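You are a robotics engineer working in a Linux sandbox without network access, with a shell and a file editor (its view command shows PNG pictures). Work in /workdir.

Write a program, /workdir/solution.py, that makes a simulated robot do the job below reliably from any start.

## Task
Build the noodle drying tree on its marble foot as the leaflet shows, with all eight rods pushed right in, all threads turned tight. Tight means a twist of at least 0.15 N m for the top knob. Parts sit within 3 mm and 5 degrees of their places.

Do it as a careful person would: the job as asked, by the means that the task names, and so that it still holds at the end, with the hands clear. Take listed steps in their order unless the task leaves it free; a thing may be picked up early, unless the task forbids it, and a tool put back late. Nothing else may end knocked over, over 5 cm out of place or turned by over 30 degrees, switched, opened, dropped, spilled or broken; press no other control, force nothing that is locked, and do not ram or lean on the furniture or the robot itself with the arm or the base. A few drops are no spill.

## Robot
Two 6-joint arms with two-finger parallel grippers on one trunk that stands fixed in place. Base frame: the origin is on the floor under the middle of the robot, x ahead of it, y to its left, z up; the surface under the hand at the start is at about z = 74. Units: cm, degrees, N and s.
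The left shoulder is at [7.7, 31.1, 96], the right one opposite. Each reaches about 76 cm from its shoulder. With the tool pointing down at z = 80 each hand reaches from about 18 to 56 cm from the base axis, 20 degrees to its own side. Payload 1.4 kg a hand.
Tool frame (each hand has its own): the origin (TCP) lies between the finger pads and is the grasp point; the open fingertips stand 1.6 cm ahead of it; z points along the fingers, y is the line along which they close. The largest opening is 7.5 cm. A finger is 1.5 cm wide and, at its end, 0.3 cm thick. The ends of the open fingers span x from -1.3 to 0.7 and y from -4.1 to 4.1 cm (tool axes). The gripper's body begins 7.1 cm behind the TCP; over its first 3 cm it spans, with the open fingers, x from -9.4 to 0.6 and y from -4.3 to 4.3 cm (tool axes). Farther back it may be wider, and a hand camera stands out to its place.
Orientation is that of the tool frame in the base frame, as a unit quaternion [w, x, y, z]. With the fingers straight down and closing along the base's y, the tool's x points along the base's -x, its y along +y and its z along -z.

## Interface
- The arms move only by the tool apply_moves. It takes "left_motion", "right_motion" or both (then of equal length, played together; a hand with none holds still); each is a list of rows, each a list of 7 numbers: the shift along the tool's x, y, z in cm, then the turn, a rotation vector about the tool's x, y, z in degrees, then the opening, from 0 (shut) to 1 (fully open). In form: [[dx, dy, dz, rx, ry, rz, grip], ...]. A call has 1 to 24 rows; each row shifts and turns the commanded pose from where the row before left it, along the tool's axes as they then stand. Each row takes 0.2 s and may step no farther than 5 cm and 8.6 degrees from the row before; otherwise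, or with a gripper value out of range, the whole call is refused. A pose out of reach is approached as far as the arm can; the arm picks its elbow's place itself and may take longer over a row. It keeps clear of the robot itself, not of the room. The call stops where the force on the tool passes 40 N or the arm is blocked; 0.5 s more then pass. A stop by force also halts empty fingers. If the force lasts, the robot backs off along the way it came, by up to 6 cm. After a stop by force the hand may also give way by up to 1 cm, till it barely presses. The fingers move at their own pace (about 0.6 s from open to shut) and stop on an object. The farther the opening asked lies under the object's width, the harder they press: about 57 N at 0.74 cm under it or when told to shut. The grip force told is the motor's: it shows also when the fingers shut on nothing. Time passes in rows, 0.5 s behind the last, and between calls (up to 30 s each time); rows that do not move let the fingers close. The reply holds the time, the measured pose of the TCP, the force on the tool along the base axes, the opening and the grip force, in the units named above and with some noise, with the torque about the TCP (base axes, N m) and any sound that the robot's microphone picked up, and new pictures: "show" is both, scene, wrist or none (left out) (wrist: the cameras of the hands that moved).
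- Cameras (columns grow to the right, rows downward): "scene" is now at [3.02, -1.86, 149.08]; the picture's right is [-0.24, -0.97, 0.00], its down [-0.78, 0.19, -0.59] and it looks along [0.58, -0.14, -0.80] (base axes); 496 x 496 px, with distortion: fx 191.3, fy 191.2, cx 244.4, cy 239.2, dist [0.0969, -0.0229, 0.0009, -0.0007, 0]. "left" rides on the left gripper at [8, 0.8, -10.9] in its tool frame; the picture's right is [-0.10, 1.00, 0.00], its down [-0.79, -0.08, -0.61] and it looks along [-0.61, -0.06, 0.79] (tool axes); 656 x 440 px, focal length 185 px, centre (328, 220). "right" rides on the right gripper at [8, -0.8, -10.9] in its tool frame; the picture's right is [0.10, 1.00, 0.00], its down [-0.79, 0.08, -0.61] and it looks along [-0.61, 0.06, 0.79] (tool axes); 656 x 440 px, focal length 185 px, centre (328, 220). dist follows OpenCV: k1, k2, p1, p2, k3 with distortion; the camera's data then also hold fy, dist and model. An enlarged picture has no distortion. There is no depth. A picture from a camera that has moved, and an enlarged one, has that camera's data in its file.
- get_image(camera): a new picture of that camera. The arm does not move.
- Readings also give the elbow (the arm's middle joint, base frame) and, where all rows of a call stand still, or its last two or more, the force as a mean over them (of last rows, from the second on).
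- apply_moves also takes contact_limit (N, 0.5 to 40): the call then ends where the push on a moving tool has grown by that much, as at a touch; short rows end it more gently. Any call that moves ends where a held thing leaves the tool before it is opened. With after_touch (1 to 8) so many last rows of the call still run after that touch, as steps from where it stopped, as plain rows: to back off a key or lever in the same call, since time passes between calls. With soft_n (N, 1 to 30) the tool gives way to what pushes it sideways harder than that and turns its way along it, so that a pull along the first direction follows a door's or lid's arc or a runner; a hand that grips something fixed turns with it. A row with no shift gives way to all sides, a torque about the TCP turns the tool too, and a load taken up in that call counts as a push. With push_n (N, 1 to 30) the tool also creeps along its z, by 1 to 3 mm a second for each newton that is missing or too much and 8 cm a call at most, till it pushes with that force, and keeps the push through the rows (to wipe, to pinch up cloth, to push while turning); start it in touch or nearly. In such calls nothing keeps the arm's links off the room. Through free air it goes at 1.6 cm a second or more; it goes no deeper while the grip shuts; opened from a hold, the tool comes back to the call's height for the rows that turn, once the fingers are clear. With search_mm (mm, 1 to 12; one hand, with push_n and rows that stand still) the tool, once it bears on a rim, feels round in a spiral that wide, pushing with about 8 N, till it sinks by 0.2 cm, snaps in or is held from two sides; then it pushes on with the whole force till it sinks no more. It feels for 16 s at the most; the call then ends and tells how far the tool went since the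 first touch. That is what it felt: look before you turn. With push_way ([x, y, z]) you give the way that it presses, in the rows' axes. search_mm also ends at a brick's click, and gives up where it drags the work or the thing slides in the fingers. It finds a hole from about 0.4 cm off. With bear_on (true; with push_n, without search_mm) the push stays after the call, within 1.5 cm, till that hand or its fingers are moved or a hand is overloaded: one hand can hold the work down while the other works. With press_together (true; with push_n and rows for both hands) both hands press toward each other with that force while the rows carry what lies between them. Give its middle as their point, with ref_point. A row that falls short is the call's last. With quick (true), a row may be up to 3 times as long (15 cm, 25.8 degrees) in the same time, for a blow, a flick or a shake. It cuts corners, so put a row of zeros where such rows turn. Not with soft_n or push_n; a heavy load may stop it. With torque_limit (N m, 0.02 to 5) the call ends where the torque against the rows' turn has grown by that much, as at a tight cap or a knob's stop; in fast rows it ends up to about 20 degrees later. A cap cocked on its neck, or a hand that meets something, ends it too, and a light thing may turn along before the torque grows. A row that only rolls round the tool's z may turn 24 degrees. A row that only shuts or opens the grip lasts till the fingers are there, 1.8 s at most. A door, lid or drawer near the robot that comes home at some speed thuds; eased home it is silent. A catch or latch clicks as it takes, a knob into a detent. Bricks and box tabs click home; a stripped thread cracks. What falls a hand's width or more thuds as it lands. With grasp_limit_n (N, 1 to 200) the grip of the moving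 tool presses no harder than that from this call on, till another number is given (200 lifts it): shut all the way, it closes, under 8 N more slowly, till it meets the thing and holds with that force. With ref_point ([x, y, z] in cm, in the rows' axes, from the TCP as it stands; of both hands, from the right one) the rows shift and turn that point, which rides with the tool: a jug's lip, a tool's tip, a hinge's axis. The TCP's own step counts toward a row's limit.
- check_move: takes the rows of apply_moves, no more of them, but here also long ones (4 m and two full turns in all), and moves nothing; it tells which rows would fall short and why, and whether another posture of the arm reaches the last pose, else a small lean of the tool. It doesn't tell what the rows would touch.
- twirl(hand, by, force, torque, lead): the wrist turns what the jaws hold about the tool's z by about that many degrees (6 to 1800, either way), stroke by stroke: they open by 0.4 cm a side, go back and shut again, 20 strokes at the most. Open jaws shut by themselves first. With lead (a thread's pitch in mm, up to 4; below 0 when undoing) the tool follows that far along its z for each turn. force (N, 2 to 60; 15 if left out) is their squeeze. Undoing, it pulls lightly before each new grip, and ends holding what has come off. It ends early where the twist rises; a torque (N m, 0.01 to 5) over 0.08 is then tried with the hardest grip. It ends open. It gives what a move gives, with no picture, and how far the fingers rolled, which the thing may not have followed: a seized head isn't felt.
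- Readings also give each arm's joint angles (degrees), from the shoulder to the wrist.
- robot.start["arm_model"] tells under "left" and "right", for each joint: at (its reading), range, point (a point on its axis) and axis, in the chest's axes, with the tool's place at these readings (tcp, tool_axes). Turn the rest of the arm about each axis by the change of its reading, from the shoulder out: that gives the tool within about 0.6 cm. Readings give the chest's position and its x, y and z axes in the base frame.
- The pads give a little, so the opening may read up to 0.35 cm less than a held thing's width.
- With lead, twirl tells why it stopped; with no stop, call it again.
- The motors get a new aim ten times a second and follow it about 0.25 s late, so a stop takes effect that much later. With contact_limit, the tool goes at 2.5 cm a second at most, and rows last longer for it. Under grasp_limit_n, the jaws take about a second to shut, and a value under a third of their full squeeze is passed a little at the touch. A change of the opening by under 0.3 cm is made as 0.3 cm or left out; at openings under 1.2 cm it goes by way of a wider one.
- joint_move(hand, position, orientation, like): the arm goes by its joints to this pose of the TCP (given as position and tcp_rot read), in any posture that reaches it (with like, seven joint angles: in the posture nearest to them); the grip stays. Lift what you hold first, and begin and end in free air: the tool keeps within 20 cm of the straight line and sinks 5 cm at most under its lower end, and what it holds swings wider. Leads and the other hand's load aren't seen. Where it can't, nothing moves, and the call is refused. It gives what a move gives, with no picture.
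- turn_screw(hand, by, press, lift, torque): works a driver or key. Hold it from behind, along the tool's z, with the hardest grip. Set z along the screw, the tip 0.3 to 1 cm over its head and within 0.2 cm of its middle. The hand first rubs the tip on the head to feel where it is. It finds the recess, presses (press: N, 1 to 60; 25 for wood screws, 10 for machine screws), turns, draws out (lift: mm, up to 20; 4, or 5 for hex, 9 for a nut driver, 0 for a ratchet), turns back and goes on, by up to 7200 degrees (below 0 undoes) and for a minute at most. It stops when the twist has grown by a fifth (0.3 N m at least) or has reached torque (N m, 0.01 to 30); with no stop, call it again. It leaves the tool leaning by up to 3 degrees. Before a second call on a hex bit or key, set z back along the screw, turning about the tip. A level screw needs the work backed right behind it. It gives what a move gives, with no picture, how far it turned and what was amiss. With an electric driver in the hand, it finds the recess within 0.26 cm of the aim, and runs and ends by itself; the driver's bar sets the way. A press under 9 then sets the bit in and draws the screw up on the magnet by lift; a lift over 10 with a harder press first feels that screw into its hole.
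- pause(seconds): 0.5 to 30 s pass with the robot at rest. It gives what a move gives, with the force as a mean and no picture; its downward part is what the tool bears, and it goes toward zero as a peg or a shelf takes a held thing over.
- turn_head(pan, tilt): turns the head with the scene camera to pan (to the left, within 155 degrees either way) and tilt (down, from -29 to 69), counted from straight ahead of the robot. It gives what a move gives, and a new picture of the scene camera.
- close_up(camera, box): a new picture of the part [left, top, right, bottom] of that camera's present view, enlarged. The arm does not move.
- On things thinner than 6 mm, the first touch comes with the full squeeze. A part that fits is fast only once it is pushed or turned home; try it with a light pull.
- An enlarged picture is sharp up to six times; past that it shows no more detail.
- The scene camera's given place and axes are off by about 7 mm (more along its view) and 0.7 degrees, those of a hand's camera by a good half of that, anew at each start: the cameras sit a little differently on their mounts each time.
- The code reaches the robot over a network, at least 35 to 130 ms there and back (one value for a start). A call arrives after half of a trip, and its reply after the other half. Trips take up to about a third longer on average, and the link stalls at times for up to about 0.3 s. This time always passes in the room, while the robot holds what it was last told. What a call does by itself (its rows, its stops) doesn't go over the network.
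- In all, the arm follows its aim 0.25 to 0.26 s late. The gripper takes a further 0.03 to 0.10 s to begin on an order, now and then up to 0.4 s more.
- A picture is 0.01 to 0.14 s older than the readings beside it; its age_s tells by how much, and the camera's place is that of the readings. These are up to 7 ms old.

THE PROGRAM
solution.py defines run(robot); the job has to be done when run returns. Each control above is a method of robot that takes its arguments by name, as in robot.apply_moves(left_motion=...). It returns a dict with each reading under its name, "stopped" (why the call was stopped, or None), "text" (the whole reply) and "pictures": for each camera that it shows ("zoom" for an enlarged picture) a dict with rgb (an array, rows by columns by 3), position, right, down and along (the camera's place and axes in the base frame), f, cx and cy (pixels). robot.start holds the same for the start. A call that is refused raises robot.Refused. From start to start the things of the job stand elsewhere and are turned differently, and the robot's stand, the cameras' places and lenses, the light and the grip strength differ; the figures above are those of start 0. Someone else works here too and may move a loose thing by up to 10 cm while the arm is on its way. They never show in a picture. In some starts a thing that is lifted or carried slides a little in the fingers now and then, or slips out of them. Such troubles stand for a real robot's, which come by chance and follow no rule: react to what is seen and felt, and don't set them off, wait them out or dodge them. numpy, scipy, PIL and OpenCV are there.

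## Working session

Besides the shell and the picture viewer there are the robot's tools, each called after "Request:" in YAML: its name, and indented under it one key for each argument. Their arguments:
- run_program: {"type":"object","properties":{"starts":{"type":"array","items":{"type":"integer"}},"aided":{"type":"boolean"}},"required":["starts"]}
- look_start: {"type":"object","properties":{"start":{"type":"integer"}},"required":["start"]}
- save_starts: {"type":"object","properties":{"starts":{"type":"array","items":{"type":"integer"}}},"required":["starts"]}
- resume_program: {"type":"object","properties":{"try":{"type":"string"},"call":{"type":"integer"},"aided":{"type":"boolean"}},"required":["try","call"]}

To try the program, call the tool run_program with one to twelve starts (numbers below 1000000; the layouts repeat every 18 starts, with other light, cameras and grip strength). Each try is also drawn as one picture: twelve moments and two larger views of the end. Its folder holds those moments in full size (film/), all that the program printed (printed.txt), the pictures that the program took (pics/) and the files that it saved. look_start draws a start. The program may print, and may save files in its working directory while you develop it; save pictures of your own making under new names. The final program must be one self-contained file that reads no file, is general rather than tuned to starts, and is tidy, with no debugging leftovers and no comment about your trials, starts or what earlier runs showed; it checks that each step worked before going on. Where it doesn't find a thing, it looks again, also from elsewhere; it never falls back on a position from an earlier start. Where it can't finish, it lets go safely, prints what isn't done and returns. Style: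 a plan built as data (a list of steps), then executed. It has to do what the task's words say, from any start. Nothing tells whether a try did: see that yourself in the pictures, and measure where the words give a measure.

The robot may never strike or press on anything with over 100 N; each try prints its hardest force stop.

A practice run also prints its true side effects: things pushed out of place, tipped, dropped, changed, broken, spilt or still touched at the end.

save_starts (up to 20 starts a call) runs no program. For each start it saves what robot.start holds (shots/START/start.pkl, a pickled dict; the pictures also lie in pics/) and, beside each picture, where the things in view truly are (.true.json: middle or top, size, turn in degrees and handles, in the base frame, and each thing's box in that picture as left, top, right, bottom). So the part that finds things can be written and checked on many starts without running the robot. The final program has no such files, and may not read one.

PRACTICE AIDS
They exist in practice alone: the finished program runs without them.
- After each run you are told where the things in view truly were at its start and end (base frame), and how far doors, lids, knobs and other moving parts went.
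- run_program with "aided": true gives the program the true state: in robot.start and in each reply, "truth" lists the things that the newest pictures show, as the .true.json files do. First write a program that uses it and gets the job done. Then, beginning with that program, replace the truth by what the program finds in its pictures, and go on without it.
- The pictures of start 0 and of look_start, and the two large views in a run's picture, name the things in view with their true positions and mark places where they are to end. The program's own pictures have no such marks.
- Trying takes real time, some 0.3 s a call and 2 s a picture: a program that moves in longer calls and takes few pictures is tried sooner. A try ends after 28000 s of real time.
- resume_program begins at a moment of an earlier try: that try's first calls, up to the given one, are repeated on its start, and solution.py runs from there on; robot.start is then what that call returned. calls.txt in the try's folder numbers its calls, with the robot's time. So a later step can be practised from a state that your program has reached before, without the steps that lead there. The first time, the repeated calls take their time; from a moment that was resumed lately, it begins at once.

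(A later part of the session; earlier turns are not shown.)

```bash
cd /workdir; cat src/c_view.py src/c_wfind.py src/d_kin.py
```

```text
# ---------------------------------------------------------------- pictures and edge fitting

DIRECTIONS = 12
# Hue and its leeway in degrees, least and most saturation.
COLOURS = {'red': (0, 13, 0.45, 1), 'brown': (19, 13, 0.3, 1), 'wood': (42, 20, 0.1, 1),
           'blue': (212, 22, 0.3, 1), 'green': (135, 48, 0.08, 1), 'pale': (0, 180, 0, 0.33)}


def direction_of(normals):
    return np.round(np.arctan2(normals[:, 1], normals[:, 0]) / np.pi * DIRECTIONS).astype(int) % DIRECTIONS


class View:
    """A picture, the pose of its camera and the things that may stand in its way."""

    def __init__(self, picture, camera, name=None):
        self.rgb = np.ascontiguousarray(picture['rgb'])
        self.f, self.centre = picture['f'], np.array([picture['cx'], picture['cy']]) - 0.5
        self.camera, self.name, self.screens, self.crossed = camera, name, [], set()
        self.size = np.array(self.rgb.shape[1::-1])
        self.bend, self.slopes, self.maps, self.tints = np.eye(4), {}, {}, {}
        self.blanked = np.zeros(self.rgb.shape[:2], bool)

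    def project(self, points):
        local = apply(inv(self.camera), points)
        return local[..., :2] / np.maximum(local[..., 2:], 0.5) * self.f + self.centre

    def ray(self, pixel):
        local = np.concatenate([(pixel - self.centre) / self.f, np.ones_like(pixel[..., :1])], -1)
        return unit(local @ self.camera[:3, :3].T)

    def at_level(self, pixel, z):
        ray, eye = self.ray(np.asarray(pixel, float)), self.camera[:3, 3]
        return eye + ray * (z - eye[2]) / ray[..., 2:]

    def inside(self, pixels, margin=3):
        return np.all((pixels > margin) & (pixels < self.size - 1 - margin), axis=-1)

    def slope(self, blur):
        """The picture's gradients along columns and rows, in lightness and two colour axes."""
        if blur not in self.slopes:
            smooth = cv2.GaussianBlur(self.rgb.astype(np.float32), (0, 0), blur)
            mix = np.array([[0.33, 0.34, 0.33], [0.9, -0.9, 0], [0.4, 0.4, -0.8]], np.float32)
            tones = np.log(smooth + 35) @ mix.T * (100 * blur)
            self.slopes[blur] = [cv2.Sobel(tones, -1, *order, scale=1 / 8)
                                 for order in ((1, 0), (0, 1))]
        return self.slopes[blur]

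    def strength(self, pixels, normals, blur, along=(0,)):
        """How clearly an edge with the given normal runs through each pixel (rows of pixels)."""
        nx, ny = normals[..., 0, None], normals[..., 1, None]
        tangents = normals[..., ::-1] * (-1, 1)
        gx = gy = 0
        for step in along:
            at = (pixels + tangents * step).astype(np.float32)
            columns, rows = (cv2.remap(s, at, None, cv2.INTER_LINEAR) for s in self.slope(blur))
            gx, gy = gx + columns / len(along), gy + rows / len(along)
        across = np.linalg.norm(gx * nx + gy * ny, axis=-1)
        return np.maximum(across - np.linalg.norm(gy * nx - gx * ny, axis=-1), 0)

    def evidence(self, reach):
        """For each direction of normals: how surely a sharp edge runs within reach of each pixel."""
        if reach in self.maps:
            return self.maps[reach]
        if reach:
            disc = cv2.getStructuringElement(cv2.MORPH_ELLIPSE, (2 * reach + 1,) * 2)
            maps = np.array([cv2.blur(cv2.dilate(m, disc), (reach | 1,) * 2) for m in self.evidence(0)])
        else:
            (gx, gy), maps = self.slope(1.0), []
            for k in range(DIRECTIONS):
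                nx, ny = map(float, level(180 * k / DIRECTIONS)[:2])
                ys, xs = np.mgrid[-4:5, -4:5]
                line = np.maximum(1 - np.abs(xs * nx + ys * ny), 0) * (np.hypot(xs, ys) < 4.5)
                across, along = (np.sqrt(cv2.transform(cv2.filter2D(g, -1, line / line.sum()) ** 2, np.ones((1, 3))))
                                 for g in (cv2.addWeighted(gx, nx, gy, ny, 0), cv2.addWeighted(gy, nx, gx, -ny, 0)))
                maps.append(cv2.morphologyEx(np.maximum(across - along, 0), cv2.MORPH_TOPHAT, np.ones((7, 7))))
            maps = np.array(maps) ** 2
            maps /= maps + max(1.3 ** 2, 12 * float(np.percentile(maps[:, ::5, ::5], 80)))
        self.maps[reach] = maps
        return maps

    def blank(self, mask, directions=None):
        """Leave a part of the picture, or its edges of some directions, out of further searches."""
        self.maps = {0: self.evidence(0)}
        for k in range(DIRECTIONS) if directions is None else directions:
            self.maps[0][k % DIRECTIONS][mask] = 0.3
        self.blanked |= mask & (directions is None)

    def tint(self, colour):
        """Where the picture has a colour."""
        if colour not in self.tints:
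            tones = cv2.cvtColor(cv2.blur(self.rgb, (3, 3)) / np.float32(255), cv2.COLOR_RGB2HSV)
            (hue, saturation, _), (middle, width, least, most) = cv2.split(tones), COLOURS[colour]
            mask = (np.abs(wrap(hue - middle)) <= width) & (saturation >= least) & (saturation <= most)
            self.tints[colour] = mask & ~(self.tint('green') & (saturation > 0.15)) if colour == 'pale' else mask
        return self.tints[colour]

    def hidden(self, points):
        hidden = np.zeros(len(points), bool)
        for screen, place, grow in self.screens:
            hidden |= screen.hides(place, points, self.camera[:3, 3], grow)
        return hidden

    def visible(self, shape, T):
        """The edge points of a shape at T that show in this picture, with their tangents."""
        points, tangents = shape.showing(T, self.camera[:3, 3])
        keep = self.inside(self.project(apply(T, points)))
        keep[keep] = ~self.hidden(apply(T, points[keep]))
        return points[keep], tangents[keep]

    def trace(self, T, points, tangents):
        """Pixels of edge points and the edges' normals there."""
        pixels = self.project(apply(T, points))
        run = unit(self.project(apply(T, points + 0.01 * tangents)) - pixels)
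        return pixels, run[:, ::-1] * (1, -1)

    def rates(self, T, points, normals):
        """Pixels that edge points move along their normals for each unit of a nudge of T."""
        world = apply(T, points)
        local = apply(inv(self.camera), world)
        push = np.column_stack([normals, -(normals * local[:, :2]).sum(1) / local[:, 2]])
        push = (push * self.f / local[:, 2:]) @ self.camera[:3, :3].T
        return np.hstack([push, np.radians(np.cross(world - T[:3, 3], push))])


def nearest_edges(view, pixels, normals, reach):
    """Distance along each normal to the likeliest edge, and a weight for it."""
    span = int(np.ceil(2.5 * reach)) + 1
    steps = np.arange(-span, span + 1.0)
    lines = pixels[:, None] + normals[:, None] * steps[:, None]
    blur = 1.0 if reach < 5 else 1.8
    power = view.strength(lines, normals[:, None], blur, (-2, 0, 2))
    left, mid, right = power[:, :-2], power[:, 1:-1], power[:, 2:]
    peak = (mid > left) & (mid >= right)
    place = steps[1:-1] + 0.5 * (left - right) / np.minimum(left - 2 * mid + right, -1e-6) * peak
    weight = peak * mid ** 2 / (mid ** 2 + 2.0 ** 2)
    liking = weight * mid ** 0.3 * np.exp(-0.5 * (place / reach) ** 2)
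    rows, best = np.arange(len(pixels)), liking.argmax(axis=1)
    return place[rows, best], weight[rows, best]


@dataclass
class Fit:
    pose: np.ndarray
    information: np.ndarray
    support: float
    count: int


def refine(views, shape, T, prior, belief, reaches=(8, 5, 3, 2, 1.2, 1.0)):
    """Fit a shape's pose to the edges in the views, starting at T and drawn toward prior."""
    information, support, count = np.zeros((6, 6)), 0.0, 0
    for reach in reaches:
        rates, gaps, weights = [], [], []
        for view in views:
            points, tangents = view.visible(shape, T)
            if len(points):
                pixels, normals = view.trace(T, points, tangents)
                gap, weight = nearest_edges(view, pixels, normals, reach)
                rates.append(view.rates(T, points, normals))
                gaps.append(gap)
                weights.append(weight)
        if not rates:
            return Fit(T, np.zeros((6, 6)), 0.0, 0)
        rates, gaps, weights = np.vstack(rates), np.concatenate(gaps), np.concatenate(weights)
        step, drift, count = np.zeros(6), offset(T, prior), len(gaps)
        for _ in range(4):
            trust = weights / (1 + ((gaps - rates @ step) / (0.7 * reach)) ** 2) ** 2
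            scaled = rates * (trust * min(0.25, 25 / count) / (0.5 * reach) ** 2)[:, None]
            information = scaled.T @ rates
            step = np.linalg.solve(information + belief, scaled.T @ gaps - belief @ drift)
        T = nudged(T, step)
        support = float(np.mean(weights * np.exp(-0.5 * ((gaps - rates @ step) / 1.2) ** 2)))
    return Fit(T, information, support, count)


def spread(count, most):
    return np.linspace(0, count - 1, min(count, most)).astype(int)


def promising(view, shape, prior, cov, tries):
    """A few poses near a prior at which the picture bears the shape's edges out best."""
    points, tangents = view.visible(shape, prior)
    some = spread(len(points), 120)
    normals = view.trace(prior, points[some], tangents[some])[1]
    rates, arms = view.rates(prior, points[some], normals), points[some] @ prior[:3, :3].T
    metric, belief, rng = rates.T @ rates / len(some), np.linalg.inv(cov), np.random.default_rng(0)
    width = np.sqrt(np.trace(metric @ cov))
    if width < 1.5:
        return [prior]

    def scores(nudges, reach):
        turns = Rotation.from_rotvec(nudges[:, 3:], degrees=True).as_matrix()
        pixels = view.project(arms @ turns.transpose(0, 2, 1) + (prior[:3, 3] + nudges[:, None, :3]))
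        columns, rows = np.clip(np.round(pixels).astype(int), 0, view.size - 1).transpose(2, 0, 1)
        found = view.evidence(reach)[direction_of(normals), rows, columns].mean(axis=1)
        return found - 0.003 * ((nudges @ belief) * nudges).sum(axis=1)

    def best_apart(nudges, reach, count):
        nudges, kept = nudges[np.argsort(-scores(nudges, reach))[:1000]], []
        while len(nudges) and len(kept) < count:
            kept.append(nudges[0])
            nudges = nudges[(((nudges - nudges[0]) @ metric) * (nudges - nudges[0])).sum(axis=1) > reach ** 2]
        return np.array(kept)

    reaches = [reach for reach in (10, 5, 3, 2) if reach < max(width / 1.5, 2.5)]
    nudges = rng.multivariate_normal(np.zeros(6), 1.7 * cov, 4000)
    for wider, reach in zip(reaches, reaches[1:] + [1]):
        kept = best_apart(nudges, wider, 6 * wider)
        near = rng.multivariate_normal(np.zeros(6), np.linalg.inv(2 * belief + 4 * metric / wider ** 2), 100)
        nudges = (kept[:, None] + np.vstack([near, np.zeros(6)])).reshape(-1, 6)
    return [nudged(prior, d) for d in best_apart(nudges, 1, tries)]


def locate(view, shape, prior, cov, tries=3):
    """The best fit of a shape within about three standard deviations of a prior pose."""
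    if len(view.visible(shape, prior)[0]) < 8:
        return Fit(prior, np.zeros((6, 6)), 0.0, 0)
    belief = np.linalg.inv(cov)
    fits = [refine([view], shape, T, prior, belief, (3, 2, 1.2, 1.0)) for T in promising(view, shape, prior, cov, tries)]
    return max(fits, key=lambda f: f.support - 0.003 * offset(f.pose, prior) @ belief @ offset(f.pose, prior))


def unbiased(fit, prior, cov):
    """The fit with the prior's pull taken out, for a filter that holds that prior itself."""
    pull = np.linalg.solve(cov, offset(fit.pose, prior))
    step = np.linalg.solve(fit.information + 0.05 * np.linalg.inv(cov), pull)
    return Fit(nudged(fit.pose, step), fit.information, fit.support, fit.count)
# ---------------------------------------------------------------- finding things in a picture

SCALE = 12.0    # pixels to the cm in a view from above
# For each kind: its colour, and how it may lie as (tilt, spins about its own axis, span of headings).
SLIGHT_SPINS = tuple(range(0, 90, 6))
HUB_LIES = [(0, (0,), 90), (16, SLIGHT_SPINS, 360), (90, (0, 45), 180)]
LOOKS = {'post board': ('wood', [(0, (0,), 180)]), 'rod board': ('wood', [(0, (0,), 180)]),
         'leaflet': ('pale', [(0, (0,), 360)]), 'foot': ('pale', [(0, (0,), 360)]),
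         'stick': ('blue', [(90, (0,), 360)]), 'post': ('wood', [(90, (0,), 360)]),
         'dark hub': ('brown', HUB_LIES), 'red hub': ('red', HUB_LIES),
         'spacer': ('wood', [(0, (0,), 90), (25, SLIGHT_SPINS[::2], 360), (90, (0,), 180), (70, (0,), 360)]),
         'knob': ('brown', [(0, (0,), 1), (25, (0,), 360), (78, (0,), 360), (100, (0,), 360), (180, (0,), 1)]),
         'rod': ('wood', [(90, (0,), 180)])}
STANDING = ('foot', 'post board', 'rod board', 'leaflet')


def view_from_above(views, low, high):
    """Pictures from one viewpoint, joined into one that looks straight down on a part of the table."""
    eye = views[0].camera[:3, 3]
    size = np.round((np.asarray(high) - low) * SCALE).astype(int)[::-1]
    picture = {'rgb': np.zeros((size[1], size[0], 3), np.uint8), 'f': SCALE * (eye[2] - TABLE),
               'cx': (high[1] - eye[1]) * SCALE, 'cy': (high[0] - eye[0]) * SCALE}
    plan = View(picture, frame(eye, -Z, -Y), views[0].name)
    plan.bend, plan.blanked[:] = inv(views[0].camera) @ plan.camera, True
    for view in views:
        lenses = [np.array([[v.f, 0, v.centre[0]], [0, v.f, v.centre[1]], [0, 0, 1]]) for v in (view, plan)]
        warp = lenses[1] @ plan.bend[:3, :3].T @ np.linalg.inv(lenses[0])
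        seen = cv2.warpPerspective(np.ones(view.rgb.shape[:2], np.uint8), warp, size, flags=cv2.INTER_NEAREST)
        seen = cv2.erode(seen, np.ones((9, 9))) > 0
        smooth = cv2.GaussianBlur(view.rgb, (0, 0), max(0.1, 0.4 * (view.f / plan.f - 1)))
        plan.rgb[seen], plan.blanked[seen] = cv2.warpPerspective(smooth, warp, size, flags=cv2.INTER_CUBIC)[seen], False
    return plan


def filled(view, polygons, grow=0):
    """A mask of the convex hulls of some groups of pixels."""
    mask = np.zeros(view.rgb.shape[:2], np.uint8)
    for pixels in polygons:
        cv2.fillConvexPoly(mask, cv2.convexHull(np.clip(np.round(pixels), -1e4, 1e4).astype(np.int32)), 1)
    return cv2.dilate(mask, np.ones((2 * grow + 1,) * 2)) > 0


def table_top(view):
    """The mask of the green table with all that lies on it."""
    green = cv2.morphologyEx(view.tint('green').astype(np.uint8), cv2.MORPH_OPEN, np.ones((25, 25)))
    return filled(view, [np.argwhere(green[::4, ::4])[:, ::-1] * 4] if green.any() else [])


def footprint(view, name, T, grow):
    return filled(view, [view.project(apply(T, solid.points)) for solid in shape_of(name).solids], grow)


def cross_out(view, name, T):
    """Blank what a known thing accounts for; where parts may lie on it, only its rims."""
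    if not shape_of(name).slabs:
        view.blank(footprint(view, name, T, 2))
    for top, halves in shape_of(name).slabs:
        rim = apply(T @ top, at_height(square(2) * halves, 0))
        rim = view.project(np.stack([rim, at_height(rim[:, :2], TABLE)], axis=1))
        for sides in ((0, 1), (2, 3)), ((1, 2), (3, 0)):
            strips = [np.vstack([rim[a], rim[b]]) for a, b in sides]
            k = direction_of(strips[0][2:3] - strips[0][:1])[0] + DIRECTIONS // 2
            view.blank(filled(view, strips, 3), (k - 1, k, k + 1))


def candidates(view, kind, lie, colour, allowed, count):
    """Rough poses at which a thing, lying in one way, best matches edges and colour from above."""
    shape, (tilt, spins, span) = SHAPES[kind], lie
    corners = shape.corners() - shape.middle
    radius = min(np.linalg.norm(corners, axis=1).max(), 20)
    reach = 3 if radius < 6 else 4 if radius < 9 else 6
    step, stride = np.degrees(1.4 * reach / SCALE / radius), 2 * reach // 3
    if len(spins) > 2:
        turns = [rot(level(way) * tilt) @ rot(Z * spin) for way in range(0, span, 45) for spin in spins]
    else:
        turns = [rot(Z * way) @ rot(Y * tilt) @ rot(Z * spin) for way in np.arange(0, span, step) for spin in spins]
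    edges, tints = view.evidence(reach).reshape(-1), colour.astype(np.float32)
    near = cv2.blur(tints, (int(SCALE * min(radius, 6)),) * 2) > (0.08 if kind in ('stick', 'rod') else 0.3)
    spots = np.argwhere((allowed & near)[::stride, ::stride])[:, ::-1] * stride
    tiles = np.unique(spots // (0.25 * view.f), axis=0, return_inverse=True)[1].ravel()
    flat, found = np.array([1, view.size[0]]), []
    for here, R in itertools.product([spots[tiles == tile] for tile in np.unique(tiles)], turns):
        height, centre = TABLE + 0.7 * (kind not in STANDING) - (corners @ R[2]).min(), here.mean(axis=0)
        T = pose(view.at_level(centre, height), R) @ pose(-shape.middle)
        fill = np.round(view.project(apply(T, shape.filling)) - centre).astype(int) @ flat
        share = tints.take((here @ flat)[:, None] + fill, mode='clip').mean(axis=1)
        here, share = here[share > 0.45], share[share > 0.45]
        points, tangents = shape.showing(T, view.camera[:3, 3]) if len(here) else ([], [])
        if len(points):
            some = spread(len(points), 70)
            pixels, normals = view.trace(T, points[some], tangents[some])
            rim = np.round(pixels - centre).astype(int) @ flat + direction_of(normals) * tints.size
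            scores = edges.take((here @ flat)[:, None] + rim, mode='clip').mean(axis=1) * share ** 0.5
            place = view.at_level(here[scores.argmax()], height)
            found.append((scores.max(), pose(place, R) @ pose(-shape.middle)))
    return [T for _, T in sorted(found, key=lambda f: -f[0])[:count]]


def lowered(view, kind, T, room):
    """A pose moved along the line of sight till the thing rests on what is under it."""
    sight = unit(apply(T, SHAPES[kind].middle) - view.camera[:3, 3])
    shifts = np.arange(-4.5, 4, 0.05)[:, None] * sight / -sight[2]
    points = apply(T, part_points(kind))
    sunk = room.height(points[spread(len(points), 150)] + shifts[:, None]) < -0.3
    return pose(shifts[max(0, sunk.argmax() - 6)]) @ T


def lying_doubt(kind, T, across, height, tilt, yaw):
    """The doubt about a thing on the table, given for its middle."""
    carry = lever(-T[:3, :3] @ SHAPES[kind].middle)
    return carry @ doubt((across, across, height), (tilt, tilt, yaw)) @ carry.T


def tilt_doubt(kind):
    return 0.4 if kind in STANDING else 6.0 if len(LOOKS[kind][1]) > 1 else 2.0


def mark_for(view, shape, T, colour):
    """How well edges and colour bear a pose out, from 0 to 1, and how much of the thing shows."""
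    points, tangents = view.visible(shape, T)
    inner = apply(T, shape.filling)
    inner = view.project(inner[~view.hidden(inner)])
    columns, rows = np.round(inner[view.inside(inner)]).astype(int).T
    if len(points) < 12 or len(rows) < 0.4 * len(shape.filling):
        return 0.0, 0
    pixels, normals = view.trace(T, points, tangents)
    edges = view.evidence(0)[(direction_of(normals), *np.round(pixels).astype(int).T[::-1])]
    length = np.hypot(*(view.project(apply(T, points + shape.spacing * tangents)) - pixels).T)
    return float(np.average(edges, weights=length) * colour[rows, columns].mean() ** 0.5), length.sum()


def sighting(view, kind, T):
    """Fit a thing near a rough pose; gives a rank among its like, the mark and the pose."""
    belief = np.linalg.inv(lying_doubt(kind, T, 0.4, 0.6, tilt_doubt(kind), 4))
    fineness = view.f / norm(T[:3, 3] - view.camera[:3, 3]) / SCALE * (2 if kind in STANDING else 1)
    reaches = [reach for reach in (12, 7, 4, 2.5) if reach < 5.5 * fineness] + [1.5, 1]
    T = refine([view], SHAPES[kind], T, T, belief, reaches).pose
    mark, length = mark_for(view, SHAPES[kind], T, view.tint(LOOKS[kind][0]) & ~view.blanked)
    return (mark - 0.35) * length ** 0.5, mark, T


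def search(view, kind, allowed, room, sharp=None):
    """The likeliest pose of a kind of thing in a view from above, and its mark.

    The poses are judged in the sharp view, if there is one.
    """
    tint, lies = LOOKS[kind]
    colour, found = view.tint(tint) & ~view.blanked, [(-np.inf, 0.0, None)]
    for lie in lies:
        for T in candidates(view, kind, lie, colour, allowed, 8 if len(lies) == 1 else 4):
            found.append(sighting(sharp or view, kind, T if kind in STANDING else lowered(view, kind, T, room)))
    return max(found, key=lambda f: f[0])[1:]
# ---------------------------------------------------------------- the arms' kinematics

SIDE = {'left': 1, 'right': -1}
UPPER_ARM, FOREARM, WRIST, HAND = 26.4, (24.5, 6.0), 7.4, (16.63, 4.4)
JOINT_LOW = np.array([-148, -88, 2, -88, 2, -118.0])
JOINT_HIGH = np.array([173, 118, 175, 88, 178, 118.0])
TOOL_AXES = np.array([[0, 0, 1], [0, 1, 0], [-1, 0, 0.0]])
DOWN = np.diag([-1.0, 1.0, -1.0])


def arm_base(hand):
    return np.array([6.0, 30.0 * SIDE[hand], 96.0])


def joint_axes(hand):
    side = SIDE[hand]
    return np.array([-side * Z, Y, Y, Y, side * Z, -side * X])


@functools.cache
def joint_terms(hand):
    """Each joint's transform, as the terms that go with 1, the angle's sine and its versine."""
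    terms = np.zeros((3, 6, 4, 4))
    places = [arm_base(hand), (2, 0, 0), (0, 0, UPPER_ARM), (FOREARM[0], 0, FOREARM[1]), WRIST * X, 0 * X]
    for k, (place, axis) in enumerate(zip(places, joint_axes(hand))):
        cross = np.cross(np.eye(3), axis)
        terms[0, k], terms[1, k, :3, :3], terms[2, k, :3, :3] = pose(place), cross, cross @ cross
    return terms


def links(hand, q):
    """The frames after each of the six joints, and the tool's; q may hold rows of postures."""
    angles = np.radians(q - np.array([0, 0, 90, 0, 90, 0]))[..., None, None]
    fixed, sine, versine = joint_terms(hand)
    steps = np.moveaxis(fixed + np.sin(angles) * sine + (1 - np.cos(angles)) * versine, -3, 0)
    return list(itertools.accumulate([*steps, pose((HAND[0], 0, -HAND[1]), TOOL_AXES)], np.matmul))


def joints_for(hand, T):
    """Joint angles that put the tool at T; beyond the arm's length the elbow's goes negative."""
    side = SIDE[hand]
    wrist = apply(T, (-HAND[1], 0, -HAND[0])) - arm_base(hand)
    swing = heading(wrist)
    axes = rot(-swing * Z) @ T[:3, :3] @ TOOL_AXES.T
    pitch = wrap(np.degrees(np.arctan2(-axes[2, 0], axes[0, 0])) - 45) + 45
    yaw = np.degrees(np.arcsin(np.clip(axes[1, 0], -1, 1)))
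    roll = np.degrees(np.arctan2(-axes[1, 2], axes[1, 1]))
    out = np.hypot(wrist[0], wrist[1]) - 2 - WRIST * np.cos(np.radians(pitch))
    up = wrist[2] + WRIST * np.sin(np.radians(pitch))
    span, fore = np.hypot(out, up), np.hypot(*FOREARM)
    bend = np.arccos(np.clip((span ** 2 - UPPER_ARM ** 2 - fore ** 2) / (2 * UPPER_ARM * fore), -1, 1))
    shoulder = np.degrees(np.arctan2(out, up) - np.arctan2(fore * np.sin(bend),
                                                           UPPER_ARM + fore * np.cos(bend)))
    elbow = np.degrees(bend + np.arctan2(FOREARM[1], FOREARM[0]))
    elbow -= 20 * max(0.0, span - UPPER_ARM - fore)
    return np.array([-side * swing, shoulder, elbow, pitch - shoulder - elbow + 90,
                     90 + side * yaw, -side * roll])


def slack(q):
    """Degrees that the joints have to spare; elbow and wrist are to stay bent."""
    return float(min((q - JOINT_LOW).min(), (JOINT_HIGH - q).min(), (q[2] - 28) / 2,
                     q[4] - 12, 168 - q[4]))


def aimed(p, bearing=0.0, pitch=0.0, roll=0.0):
    """Tool pose at p: fingers down, raised by pitch toward the bearing, then rolled."""
    return pose(p, rot(Z * bearing) @ rot(-Y * pitch) @ DOWN @ rot(Z * roll))


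def jacobian(hand, q, point):
    """Motion of a point that rides with the tool, in metres and radians, per radian of each joint."""
    frames = np.array(links(hand, q)[:6])
    axes = np.einsum('kij,kj->ki', frames[:, :3, :3], joint_axes(hand))
    return np.hstack([np.cross(axes, point - frames[:, :3, 3]) / 100, axes]).T
```

```bash
cd /workdir; cat src/e_belief.py src/f_plan.py src/g_arm.py
```

```text
# ---------------------------------------------------------------- what is known, and how well

LINK_MASSES = [(1, (0, 0, 13), 1.3), (2, (12, 0, 4), 1.0), (3, (4, 0, 2), 0.45),
               (4, (2, 0, 0), 0.4), (5, (8, 0, -1), 0.8)]
# An arm's errors: six joint offsets, the sag of four joints, and a nudge that holds only nearby.
ZEROS, SAG, LOCAL = slice(0, 6), slice(6, 10), slice(10, 16)
ARM_DOUBT = np.r_[0.6, 1.0, 1.2, 2.5, 2.0, 3.0, 0.05, 0.1, 0.3, 0.3, [0.06] * 3, [0.2] * 3]
USUAL_SAG = (0.05, 0.15, 0.45, 0.45)


def mount(hand):
    """Where a hand's camera is meant to sit in the tool frame."""
    side = SIDE[hand]
    return frame((8, 0.8 * side, -10.9), (-0.6085, -0.0596 * side, 0.791), (-0.0975 * side, 0.995, 0))


def gravity_torques(hand, q):
    frames = np.array(links(hand, q)[:6])
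    axes = np.einsum('kij,kj->ki', frames[:, :3, :3], joint_axes(hand))
    torques = np.zeros(6)
    for link, centre, mass in LINK_MASSES:
        levers = apply(frames[link], centre) - frames[:link + 1, :3, 3]
        torques[:link + 1] += (np.cross(levers, -0.0981 * mass * Z) * axes[:link + 1]).sum(axis=1)
    return torques


def lever(arm):
    """Turns a nudge about one point into the same nudge about a point that far away."""
    matrix = np.eye(6)
    matrix[:3, 3:] = np.radians(np.cross(np.eye(3), arm).T)
    return matrix


class Belief:
    """A Kalman filter over the arms' errors and the poses of cameras and things.

    Each pose is kept relative to a parent: the room, the head, a hand or another thing.
    """

    def __init__(self):
        self.values, self.slots, self.parents, self.cov = {}, {}, {}, np.zeros((0, 0))
        self.motors, self.head = {}, np.eye(4)
        for hand in SIDE:
            self.put(hand, np.r_[np.zeros(6), USUAL_SAG, np.zeros(6)], np.diag(ARM_DOUBT ** 2))
            self.put(hand + ' camera', mount(hand), doubt(0.35, 0.3), hand)
        self.put('scene camera', np.eye(4), doubt((0.5, 0.5, 0.9), 0.5), 'head')

    def __getitem__(self, name):
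        """The pose of something in the room."""
        if name is None or name == 'head':
            return self.head if name else np.eye(4)
        if name in SIDE:
            return nudged(links(name, self.joints(name))[-1], self.values[name][LOCAL])
        return self[self.parents[name]] @ self.values[name]

    def joint_errors(self, hand, q):
        errors = self.values[hand]
        return errors[ZEROS] + np.r_[0, errors[SAG], 0] * gravity_torques(hand, q)

    def joints(self, hand):
        return self.motors[hand] + self.joint_errors(hand, self.motors[hand])

    def motors_for(self, hand, T):
        """What the motors read when the tool truly is at T."""
        q = joints_for(hand, nudged(T, -self.values[hand][LOCAL]))
        return q - self.joint_errors(hand, q - self.joint_errors(hand, q))

    def moved(self, hand, motors):
        """Take in new motor readings; the farther the arm went, the less its local error holds."""
        kept = np.exp(-norm(motors - self.motors.get(hand, motors)) / 60)
        self.motors[hand] = motors
        local = np.arange(len(self.cov))[self.slots[hand]][LOCAL]
        self.values[hand][LOCAL] *= kept
        self.cov[local] *= kept
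        self.cov[:, local] *= kept
        self.cov[local, local] += (1 - kept ** 2) * ARM_DOUBT[LOCAL] ** 2

    def put(self, name, value, cov, parent=None):
        """Enter something anew, unrelated to all else."""
        if name not in self.slots:
            self.slots[name] = slice(len(self.cov), len(self.cov) + len(cov))
            self.cov = np.pad(self.cov, (0, len(cov)))
        slot = self.slots[name]
        self.cov[slot], self.cov[:, slot] = 0, 0
        self.values[name], self.parents[name], self.cov[slot, slot] = value, parent, cov

    def loosen(self, name, cov):
        """Allow for a thing having moved; cov is given in the room's axes."""
        slot, back = self.slots[name], twice(self[self.parents[name]]).T
        self.cov[slot, slot] += back @ cov @ back.T

    def rates(self, name, point):
        """The nudge about a point that something undergoes for a unit of each unknown."""
        rates = np.zeros((6, len(self.cov)))
        while name in self.slots:
            carry = lever(point - self[name][:3, 3])
            if name in SIDE:
                joints = jacobian(name, self.joints(name), point)
                joints[:3] *= np.radians(100)
                sag = (joints * gravity_torques(name, self.motors[name]))[:, 1:5]
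                rates[:, self.slots[name]] = np.hstack([joints, sag, carry])
            else:
                rates[:, self.slots[name]] = carry @ twice(self[self.parents[name]])
            name = self.parents[name]
        return rates

    def between(self, name, other):
        point = self[name][:3, 3]
        return self.rates(name, point) - self.rates(other, point)

    def doubt(self, name, other=None):
        """Covariance of where something is in relation to something else."""
        rates = self.between(name, other)
        return rates @ self.cov @ rates.T + doubt(0.002, 0.01)

    def attach(self, name, parent):
        """From now on a thing goes with a new parent."""
        change = np.eye(len(self.cov))
        change[self.slots[name]] = twice(self[parent]).T @ self.between(name, parent)
        self.cov = change @ self.cov @ change.T
        self.values[name], self.parents[name] = inv(self[parent]) @ self[name], parent

    def relate(self, name, other, T, information, noise=0.0):
        """Take in that something is at T, supposing that the other is where it is believed to be."""
        rates, miss = self.between(name, other), offset(T, self[name])
        shared = self.cov @ rates.T
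        gain = shared @ information @ np.linalg.inv(np.eye(6) + (rates @ shared + noise) @ information)
        step = gain @ miss
        self.cov -= gain @ shared.T
        self.cov = (self.cov + self.cov.T) / 2
        for key, value in self.values.items():
            part = step[self.slots[key]]
            self.values[key] = nudged(value, part) if value.ndim == 2 else value + part
# ---------------------------------------------------------------- room for the arms

ARM_SOLIDS = [(1, block((-4.5, 4.5), (-5.5, 5.5), (0, 31))), (2, block((-4, 28), (-4.5, 4.5), (0.5, 10.5))),
              (3, block((-4, 11), (-4.5, 4.5), (-4, 7.5)))]
CAMERA_SOLIDS = [block((6.6, 10), (-2.2, 2.2), (-14, -10.6)), block((-2, 7), (-1.4, 1.4), (-13, -11.8))]


def surface_points(solids, spacing=1.0):
    """Points along the lines between each solid's corners."""
    points = []
    for solid in solids:
        for a, b in itertools.combinations(solid.points, 2):
            points.append(np.linspace(a, b, 2 + int(norm(b - a) / spacing)))
    points = np.vstack(points)
    return points[np.unique((points / (0.7 * spacing)).round(), axis=0, return_index=True)[1]]


def grid(xs, ys, zs):
    return np.stack(np.meshgrid(xs, ys, zs), axis=-1).reshape(-1, 3)


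TRUNK = np.vstack([grid([16.0], np.arange(-41, 42, 1.5), [86.0, 88.0, 90.0]),
                   grid(np.arange(-6, 16, 2.0), np.r_[-41, np.arange(-20, 21, 2.5), 41], [90.0]),
                   grid([4.0], [-3.0, 0, 3.0], np.arange(90, 150, 2.0))])


@functools.cache
def part_points(kind):
    if kind == 'leaflet':
        a, b, _, d = SHAPES[kind].solids[0].points[:4]
        return a + grid(np.linspace(0, 1, 22), np.linspace(0, 1, 30), [0])[:, :2] @ [b - a, d - a]
    return surface_points(SHAPES[kind].solids[1 if 'board' in kind else 0:], 1.5 if kind == 'foot' else 0.6)


@dataclass
class Room:
    """What an arm has to keep clear of: points, and slabs given as (pose of the top, half sizes)."""
    points: np.ndarray
    slabs: list

    def height(self, points):
        """For each row of points, how far the nearest is from the table and the slabs."""
        least = points[..., 2] - TABLE
        for top, halves in self.slabs:
            local = apply(inv(top), points)
            beside = (np.abs(local[..., :2]) - halves).max(axis=-1)
            least = np.minimum(least, np.maximum(local[..., 2], beside))
        return least.min(axis=-1)


class Body:
    """An arm with its hand at one opening and what it holds, as convex pieces.

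    The fingers' distances count so many times as much as those of the rest.
    """

    def __init__(self, hand, gap, load=None, fingers=1.0):
        *tips, palm, wrist = gripper_shape(round(gap, 1)).solids
        if load is not None:
            kind, grip = load
            tips.append(Convex(apply(grip, SHAPES[kind].corners())))
        self.hand = hand
        self.groups = [(6, tips, fingers), (6, [palm, wrist] + CAMERA_SOLIDS, 1.0)]
        self.groups += [(link, [solid], 1.0) for link, solid in ARM_SOLIDS]
        self.corners = [np.vstack([solid.points for solid in solids]) for _, solids, _ in self.groups]

    def clearances(self, postures, room, enough=4.0):
        frames, least = links(self.hand, np.asarray(postures)), np.full(len(postures), enough)
        for (link, solids, weight), corners in zip(self.groups, self.corners):
            axes, places = frames[link][:, :3, :3], frames[link][:, :3, 3]
            if link == 6:
                world = corners @ axes.transpose(0, 2, 1) + places[:, None]
                least = np.minimum(least, weight * room.height(world))
            low, high = corners.min(axis=0), corners.max(axis=0)
            middles, radius = axes @ (low + high) / 2 + places, norm(high - low) / 2 + enough
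            points = room.points[within(room.points, middles.min(axis=0), middles.max(axis=0), radius)]
            rows, columns = np.nonzero(cdist(middles, points) < radius)
            local = np.einsum('ki,kij->kj', points[columns] - places[rows], axes[rows])
            for solid in solids:
                near = within(local, solid.low, solid.high, enough / weight)
                np.minimum.at(least, rows[near], weight * solid.distance(local[near]))
        return least

    def clearance(self, q, room):
        return float(self.clearances([q], room)[0])

    def points(self, q):
        frames = links(self.hand, q)
        return np.vstack([apply(frames[link], surface_points(solids, 2.0)) for link, solids, _ in self.groups])


def within(points, low, high, margin):
    return np.all((points > low - margin) & (points < high + margin), axis=1)


def joint_steps(a, b, degrees):
    travel = np.abs(b - a) @ (1.6, 1.4, 1.2, 0.8, 0.7, 0.5)
    return np.linspace(a, b, 2 + int(travel / degrees))[1:]


def route(body, start, goal, room):
    """Corners of a free way in joint space, as wide of everything as may be; or None."""
    ends = np.array([start, goal])
    at_ends = body.clearances(ends, room) - 0.15

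    def free(margin, a, b):
        postures = joint_steps(a, b, 2.5)
        needed = np.minimum((at_ends + 0.02 * margin * cdist(postures, ends, 'cityblock')).min(axis=1), margin)
        return all((body.clearances(postures[k::4], room, margin) >= needed[k::4]).all()
                   for k in (3, 1, 0, 2) if k < len(postures))

    for margin, tries in ((2.5, 250), (1.6, 500), (0.9, 1500)):
        way = grown_way(body.hand, start, goal, functools.partial(free, margin), tries)
        if way is not None:
            return straightened(way, functools.partial(free, margin))
    return None


def grown_way(hand, start, goal, free, tries):
    """Grow trees of free steps from both ends till they meet; lifts and retreats are tried first."""
    if free(start, goal):
        return [start, goal]
    rng = np.random.default_rng(1)
    low = np.maximum(np.minimum(start, goal) - (25, 35, 35, 45, 45, 60), JOINT_LOW + (6, 6, 20, 6, 12, 6))
    high = np.minimum(np.maximum(start, goal) + (25, 15, 25, 35, 45, 60), JOINT_HIGH - (6, 6, 8, 6, 12, 6))
    trees = [[[start]], [[goal]]]
    for k in range(tries):
        own, other = trees[k % 2], trees[1 - k % 2]
        if k < 8 or k % 6 < 2:
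            branch = own[rng.integers(len(own))]
            T = links(hand, branch[-1])[-1]
            away = rng.uniform(0, 8) * Z - rng.uniform(0, 6) * T[:3, 2] + rng.normal(0, min(k / 10, 3), 3)
            q = np.clip(joints_for(hand, pose(away) @ T), low, high)
        else:
            target = rng.uniform(low, high)
            branch = min(own, key=lambda way: norm(way[-1] - target))
            q = branch[-1] + (target - branch[-1]) * min(1, rng.uniform(8, 45) / norm(target - branch[-1]))
        if free(branch[-1], q):
            own.append(branch + [q])
            meeting = min(other, key=lambda way: norm(way[-1] - q))
            if free(q, meeting[-1]):
                way = own[-1] + meeting[::-1]
                return way[::-1] if k % 2 else way
    return None


def straightened(way, free):
    for _ in range(3):
        way = [way[0]] + [q for a, b in zip(way, way[1:]) for q in ((a + b) / 2, b)]
        kept, k = [way[0]], 0
        while k < len(way) - 1:
            k = next(j for j in range(len(way) - 1, k, -1) if j == k + 1 or free(way[k], way[j]))
            kept.append(way[k])
        way = kept
    return way
# ---------------------------------------------------------------- moving an arm

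BASE_PLAY = 0.1
STIFFNESS = np.array([80, 80, 80, 10, 10, 10.0])
FRICTION = np.array([0.07, 0.33, 0.14, 0.15, 0.17, 0.27])


class Trouble(Exception):
    """A step did not work out."""


class Missing(Trouble):
    """A thing is nowhere to be found, or cannot be reached."""


class Lost(Trouble):
    """A part is not where it was believed to be."""

    def __init__(self, name, text):
        super().__init__(text)
        self.name = name


class Arm:
    """One arm, moved by true tool poses; it makes up for its joints' friction and give."""

    def __init__(self, cell, hand):
        self.cell, self.hand, self.belief = cell, hand, cell.belief
        self.camera = hand + ' camera'
        self.opening, self.play, self.held = 1.0, 0.0, None
        self.drift, self.bias = np.zeros(6), np.zeros(6)
        self.motors = self.command = None

    def read(self, reply):
        w, *xyz = reply[self.hand + '_tcp_rot']
        self.reading = pose(reply[self.hand + '_position'], Rotation.from_quat([*xyz, w]).as_matrix())
        self.gap = reply[self.hand + '_finger_gap']
        self.force, self.torque = (np.array(reply[self.hand + key]) for key in ('_wrist_force', '_ft_torque'))
        motors = joints_for(self.hand, self.reading)
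        if self.command is None:
            self.command = self.reading
        else:
            self.play = float(np.clip(self.play - (motors - self.motors)[0], -BASE_PLAY, BASE_PLAY))
        self.motors = motors
        self.belief.moved(self.hand, motors + np.eye(6)[0] * self.play)

    @property
    def tool(self):
        return self.belief[self.hand]

    @property
    def joints(self):
        return joints_for(self.hand, self.tool)

    @property
    def grip(self):
        """Where the held thing is in the tool frame."""
        return self.belief.values[self.held]

    def body(self):
        load = (kind_of(self.held), self.grip) if self.held else None
        return Body(self.hand, max(self.gap, self.opening * OPEN), load)

    def spare(self, T):
        """Degrees that the motors have to spare with the tool truly at T."""
        return slack(joints_for(self.hand, T) - self.belief.values[self.hand][ZEROS] - (0, 0.5, 0.6, 0.3, 0, 0))

    def give(self, T, load, point):
        """How far the joints give way when the tool exerts a force and a torque at a point."""
        rates = jacobian(self.hand, joints_for(self.hand, T), apply(T, point))
        return np.degrees(rates.T @ np.r_[load, 0, 0, 0][:6] / STIFFNESS)

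    def commands(self, poses, load=(0, 0, 0), point=(0, 0, 0)):
        """The commands under which the tool goes through these poses while it exerts a load."""
        commands, last = [], self.belief.motors[self.hand]
        for T in poses:
            q = self.belief.motors_for(self.hand, T)
            self.drift, last = np.clip(self.drift + (q - last) / 0.12, -1, 1), q
            lead = self.bias + (FRICTION + np.eye(6)[0] * BASE_PLAY) * self.drift
            commands.append(links(self.hand, q + lead + self.give(T, load, point))[-1])
        return commands

    def rows(self, commands, step=3.5, degrees=8.0):
        """Rows that lead the command through these poses, on straight lines between them."""
        rows = []
        for goal in commands:
            d = offset(goal, self.command)
            count = int(max(norm(d[:3]) / step, norm(d[3:]) / degrees)) + 1
            marks = [nudged(self.command, d * k / count) for k in range(count + 1)]
            for a, b in zip(marks, marks[1:]):
                D = inv(a) @ b
                rows.append([*map(float, D[:3, 3]), *map(float, rotvec(D)), self.opening])
            self.command = goal
        return rows

    def drive(self, commands, step=3.5, degrees=8.0, **options):
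        rows = self.rows(commands, step, degrees)
        for k in range(0, len(rows), 24):
            reply = self.cell.call('apply_moves', **{self.hand + '_motion': rows[k:k + 24]}, **options)
            if reply['stopped']:
                self.command, self.bias = self.reading, np.zeros(6)
                break
        if self.held and self.gap < HOLDING[kind_of(self.held)].width - 0.6:
            name = self.release(None)
            raise Lost(name, f'the {name} slipped out of the fingers')
        return reply

    def release(self, parent):
        """Note that the held part now goes with something else."""
        name, self.held = self.held, None
        self.belief.attach(name, parent)
        return name

    def move(self, *poses, load=(0, 0, 0), point=(0, 0, 0), **options):
        return self.drive(self.commands(poses, load, point), **options)

    def glide(self, T, step=1.5, **options):
        """Go to T on a straight line."""
        start, d = self.tool, offset(T, self.tool)
        count = int(max(norm(d[:3]) / step, norm(d[3:]) / 6)) + 1
        return self.move(*(nudged(start, d * (k + 1) / count) for k in range(count)), **options)

    def learn(self, T):
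        """In free air, what a move to T fell short by is added to the next ones."""
        short = self.belief.motors_for(self.hand, T) - self.belief.motors[self.hand]
        self.bias = np.clip(self.bias + 0.4 * short, -2, 2)

    def settle(self, T, point=(0, 0, 0), within=0.1, tries=4):
        """In free air, bring a point of the tool to where T puts it."""
        for _ in range(tries):
            d = offset(T @ pose(point), self.tool @ pose(point))
            if norm(d[:3]) < within and norm(d[3:]) < 0.4 + 3 * within:
                break
            self.glide(T)
            self.learn(T)

    def set_gap(self, gap, **options):
        self.opening = float(np.clip(gap / OPEN, 0, 1))
        return self.drive([self.command], **options)

    def travel(self, T):
        """Go to T on a way that keeps clear of everything known."""
        way = route(self.body(), self.joints, joints_for(self.hand, T), self.cell.room(self))
        if way is None:
            raise Trouble(f'no free way for the {self.hand} arm')
        poses = [self.tool]
        for a, b in zip(way, way[1:]):
            fine = [links(self.hand, q)[-1] for q in joint_steps(a, b, 1.0)]
            for this, following in zip(fine, fine[1:] + [None]):
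                d = offset(following, poses[-1]) if following is not None else np.full(6, np.inf)
                if norm(d[:3]) > 3.3 or norm(d[3:]) > 7.5:
                    poses.append(this)
        reply = self.move(*poses[1:], step=4.5, degrees=8.5)
        if reply['stopped'] or norm(offset(T, self.tool)[:3]) > 2.5:
            raise Trouble(f'the {self.hand} arm was held up: {reply["stopped"]}')
        self.learn(T)
```

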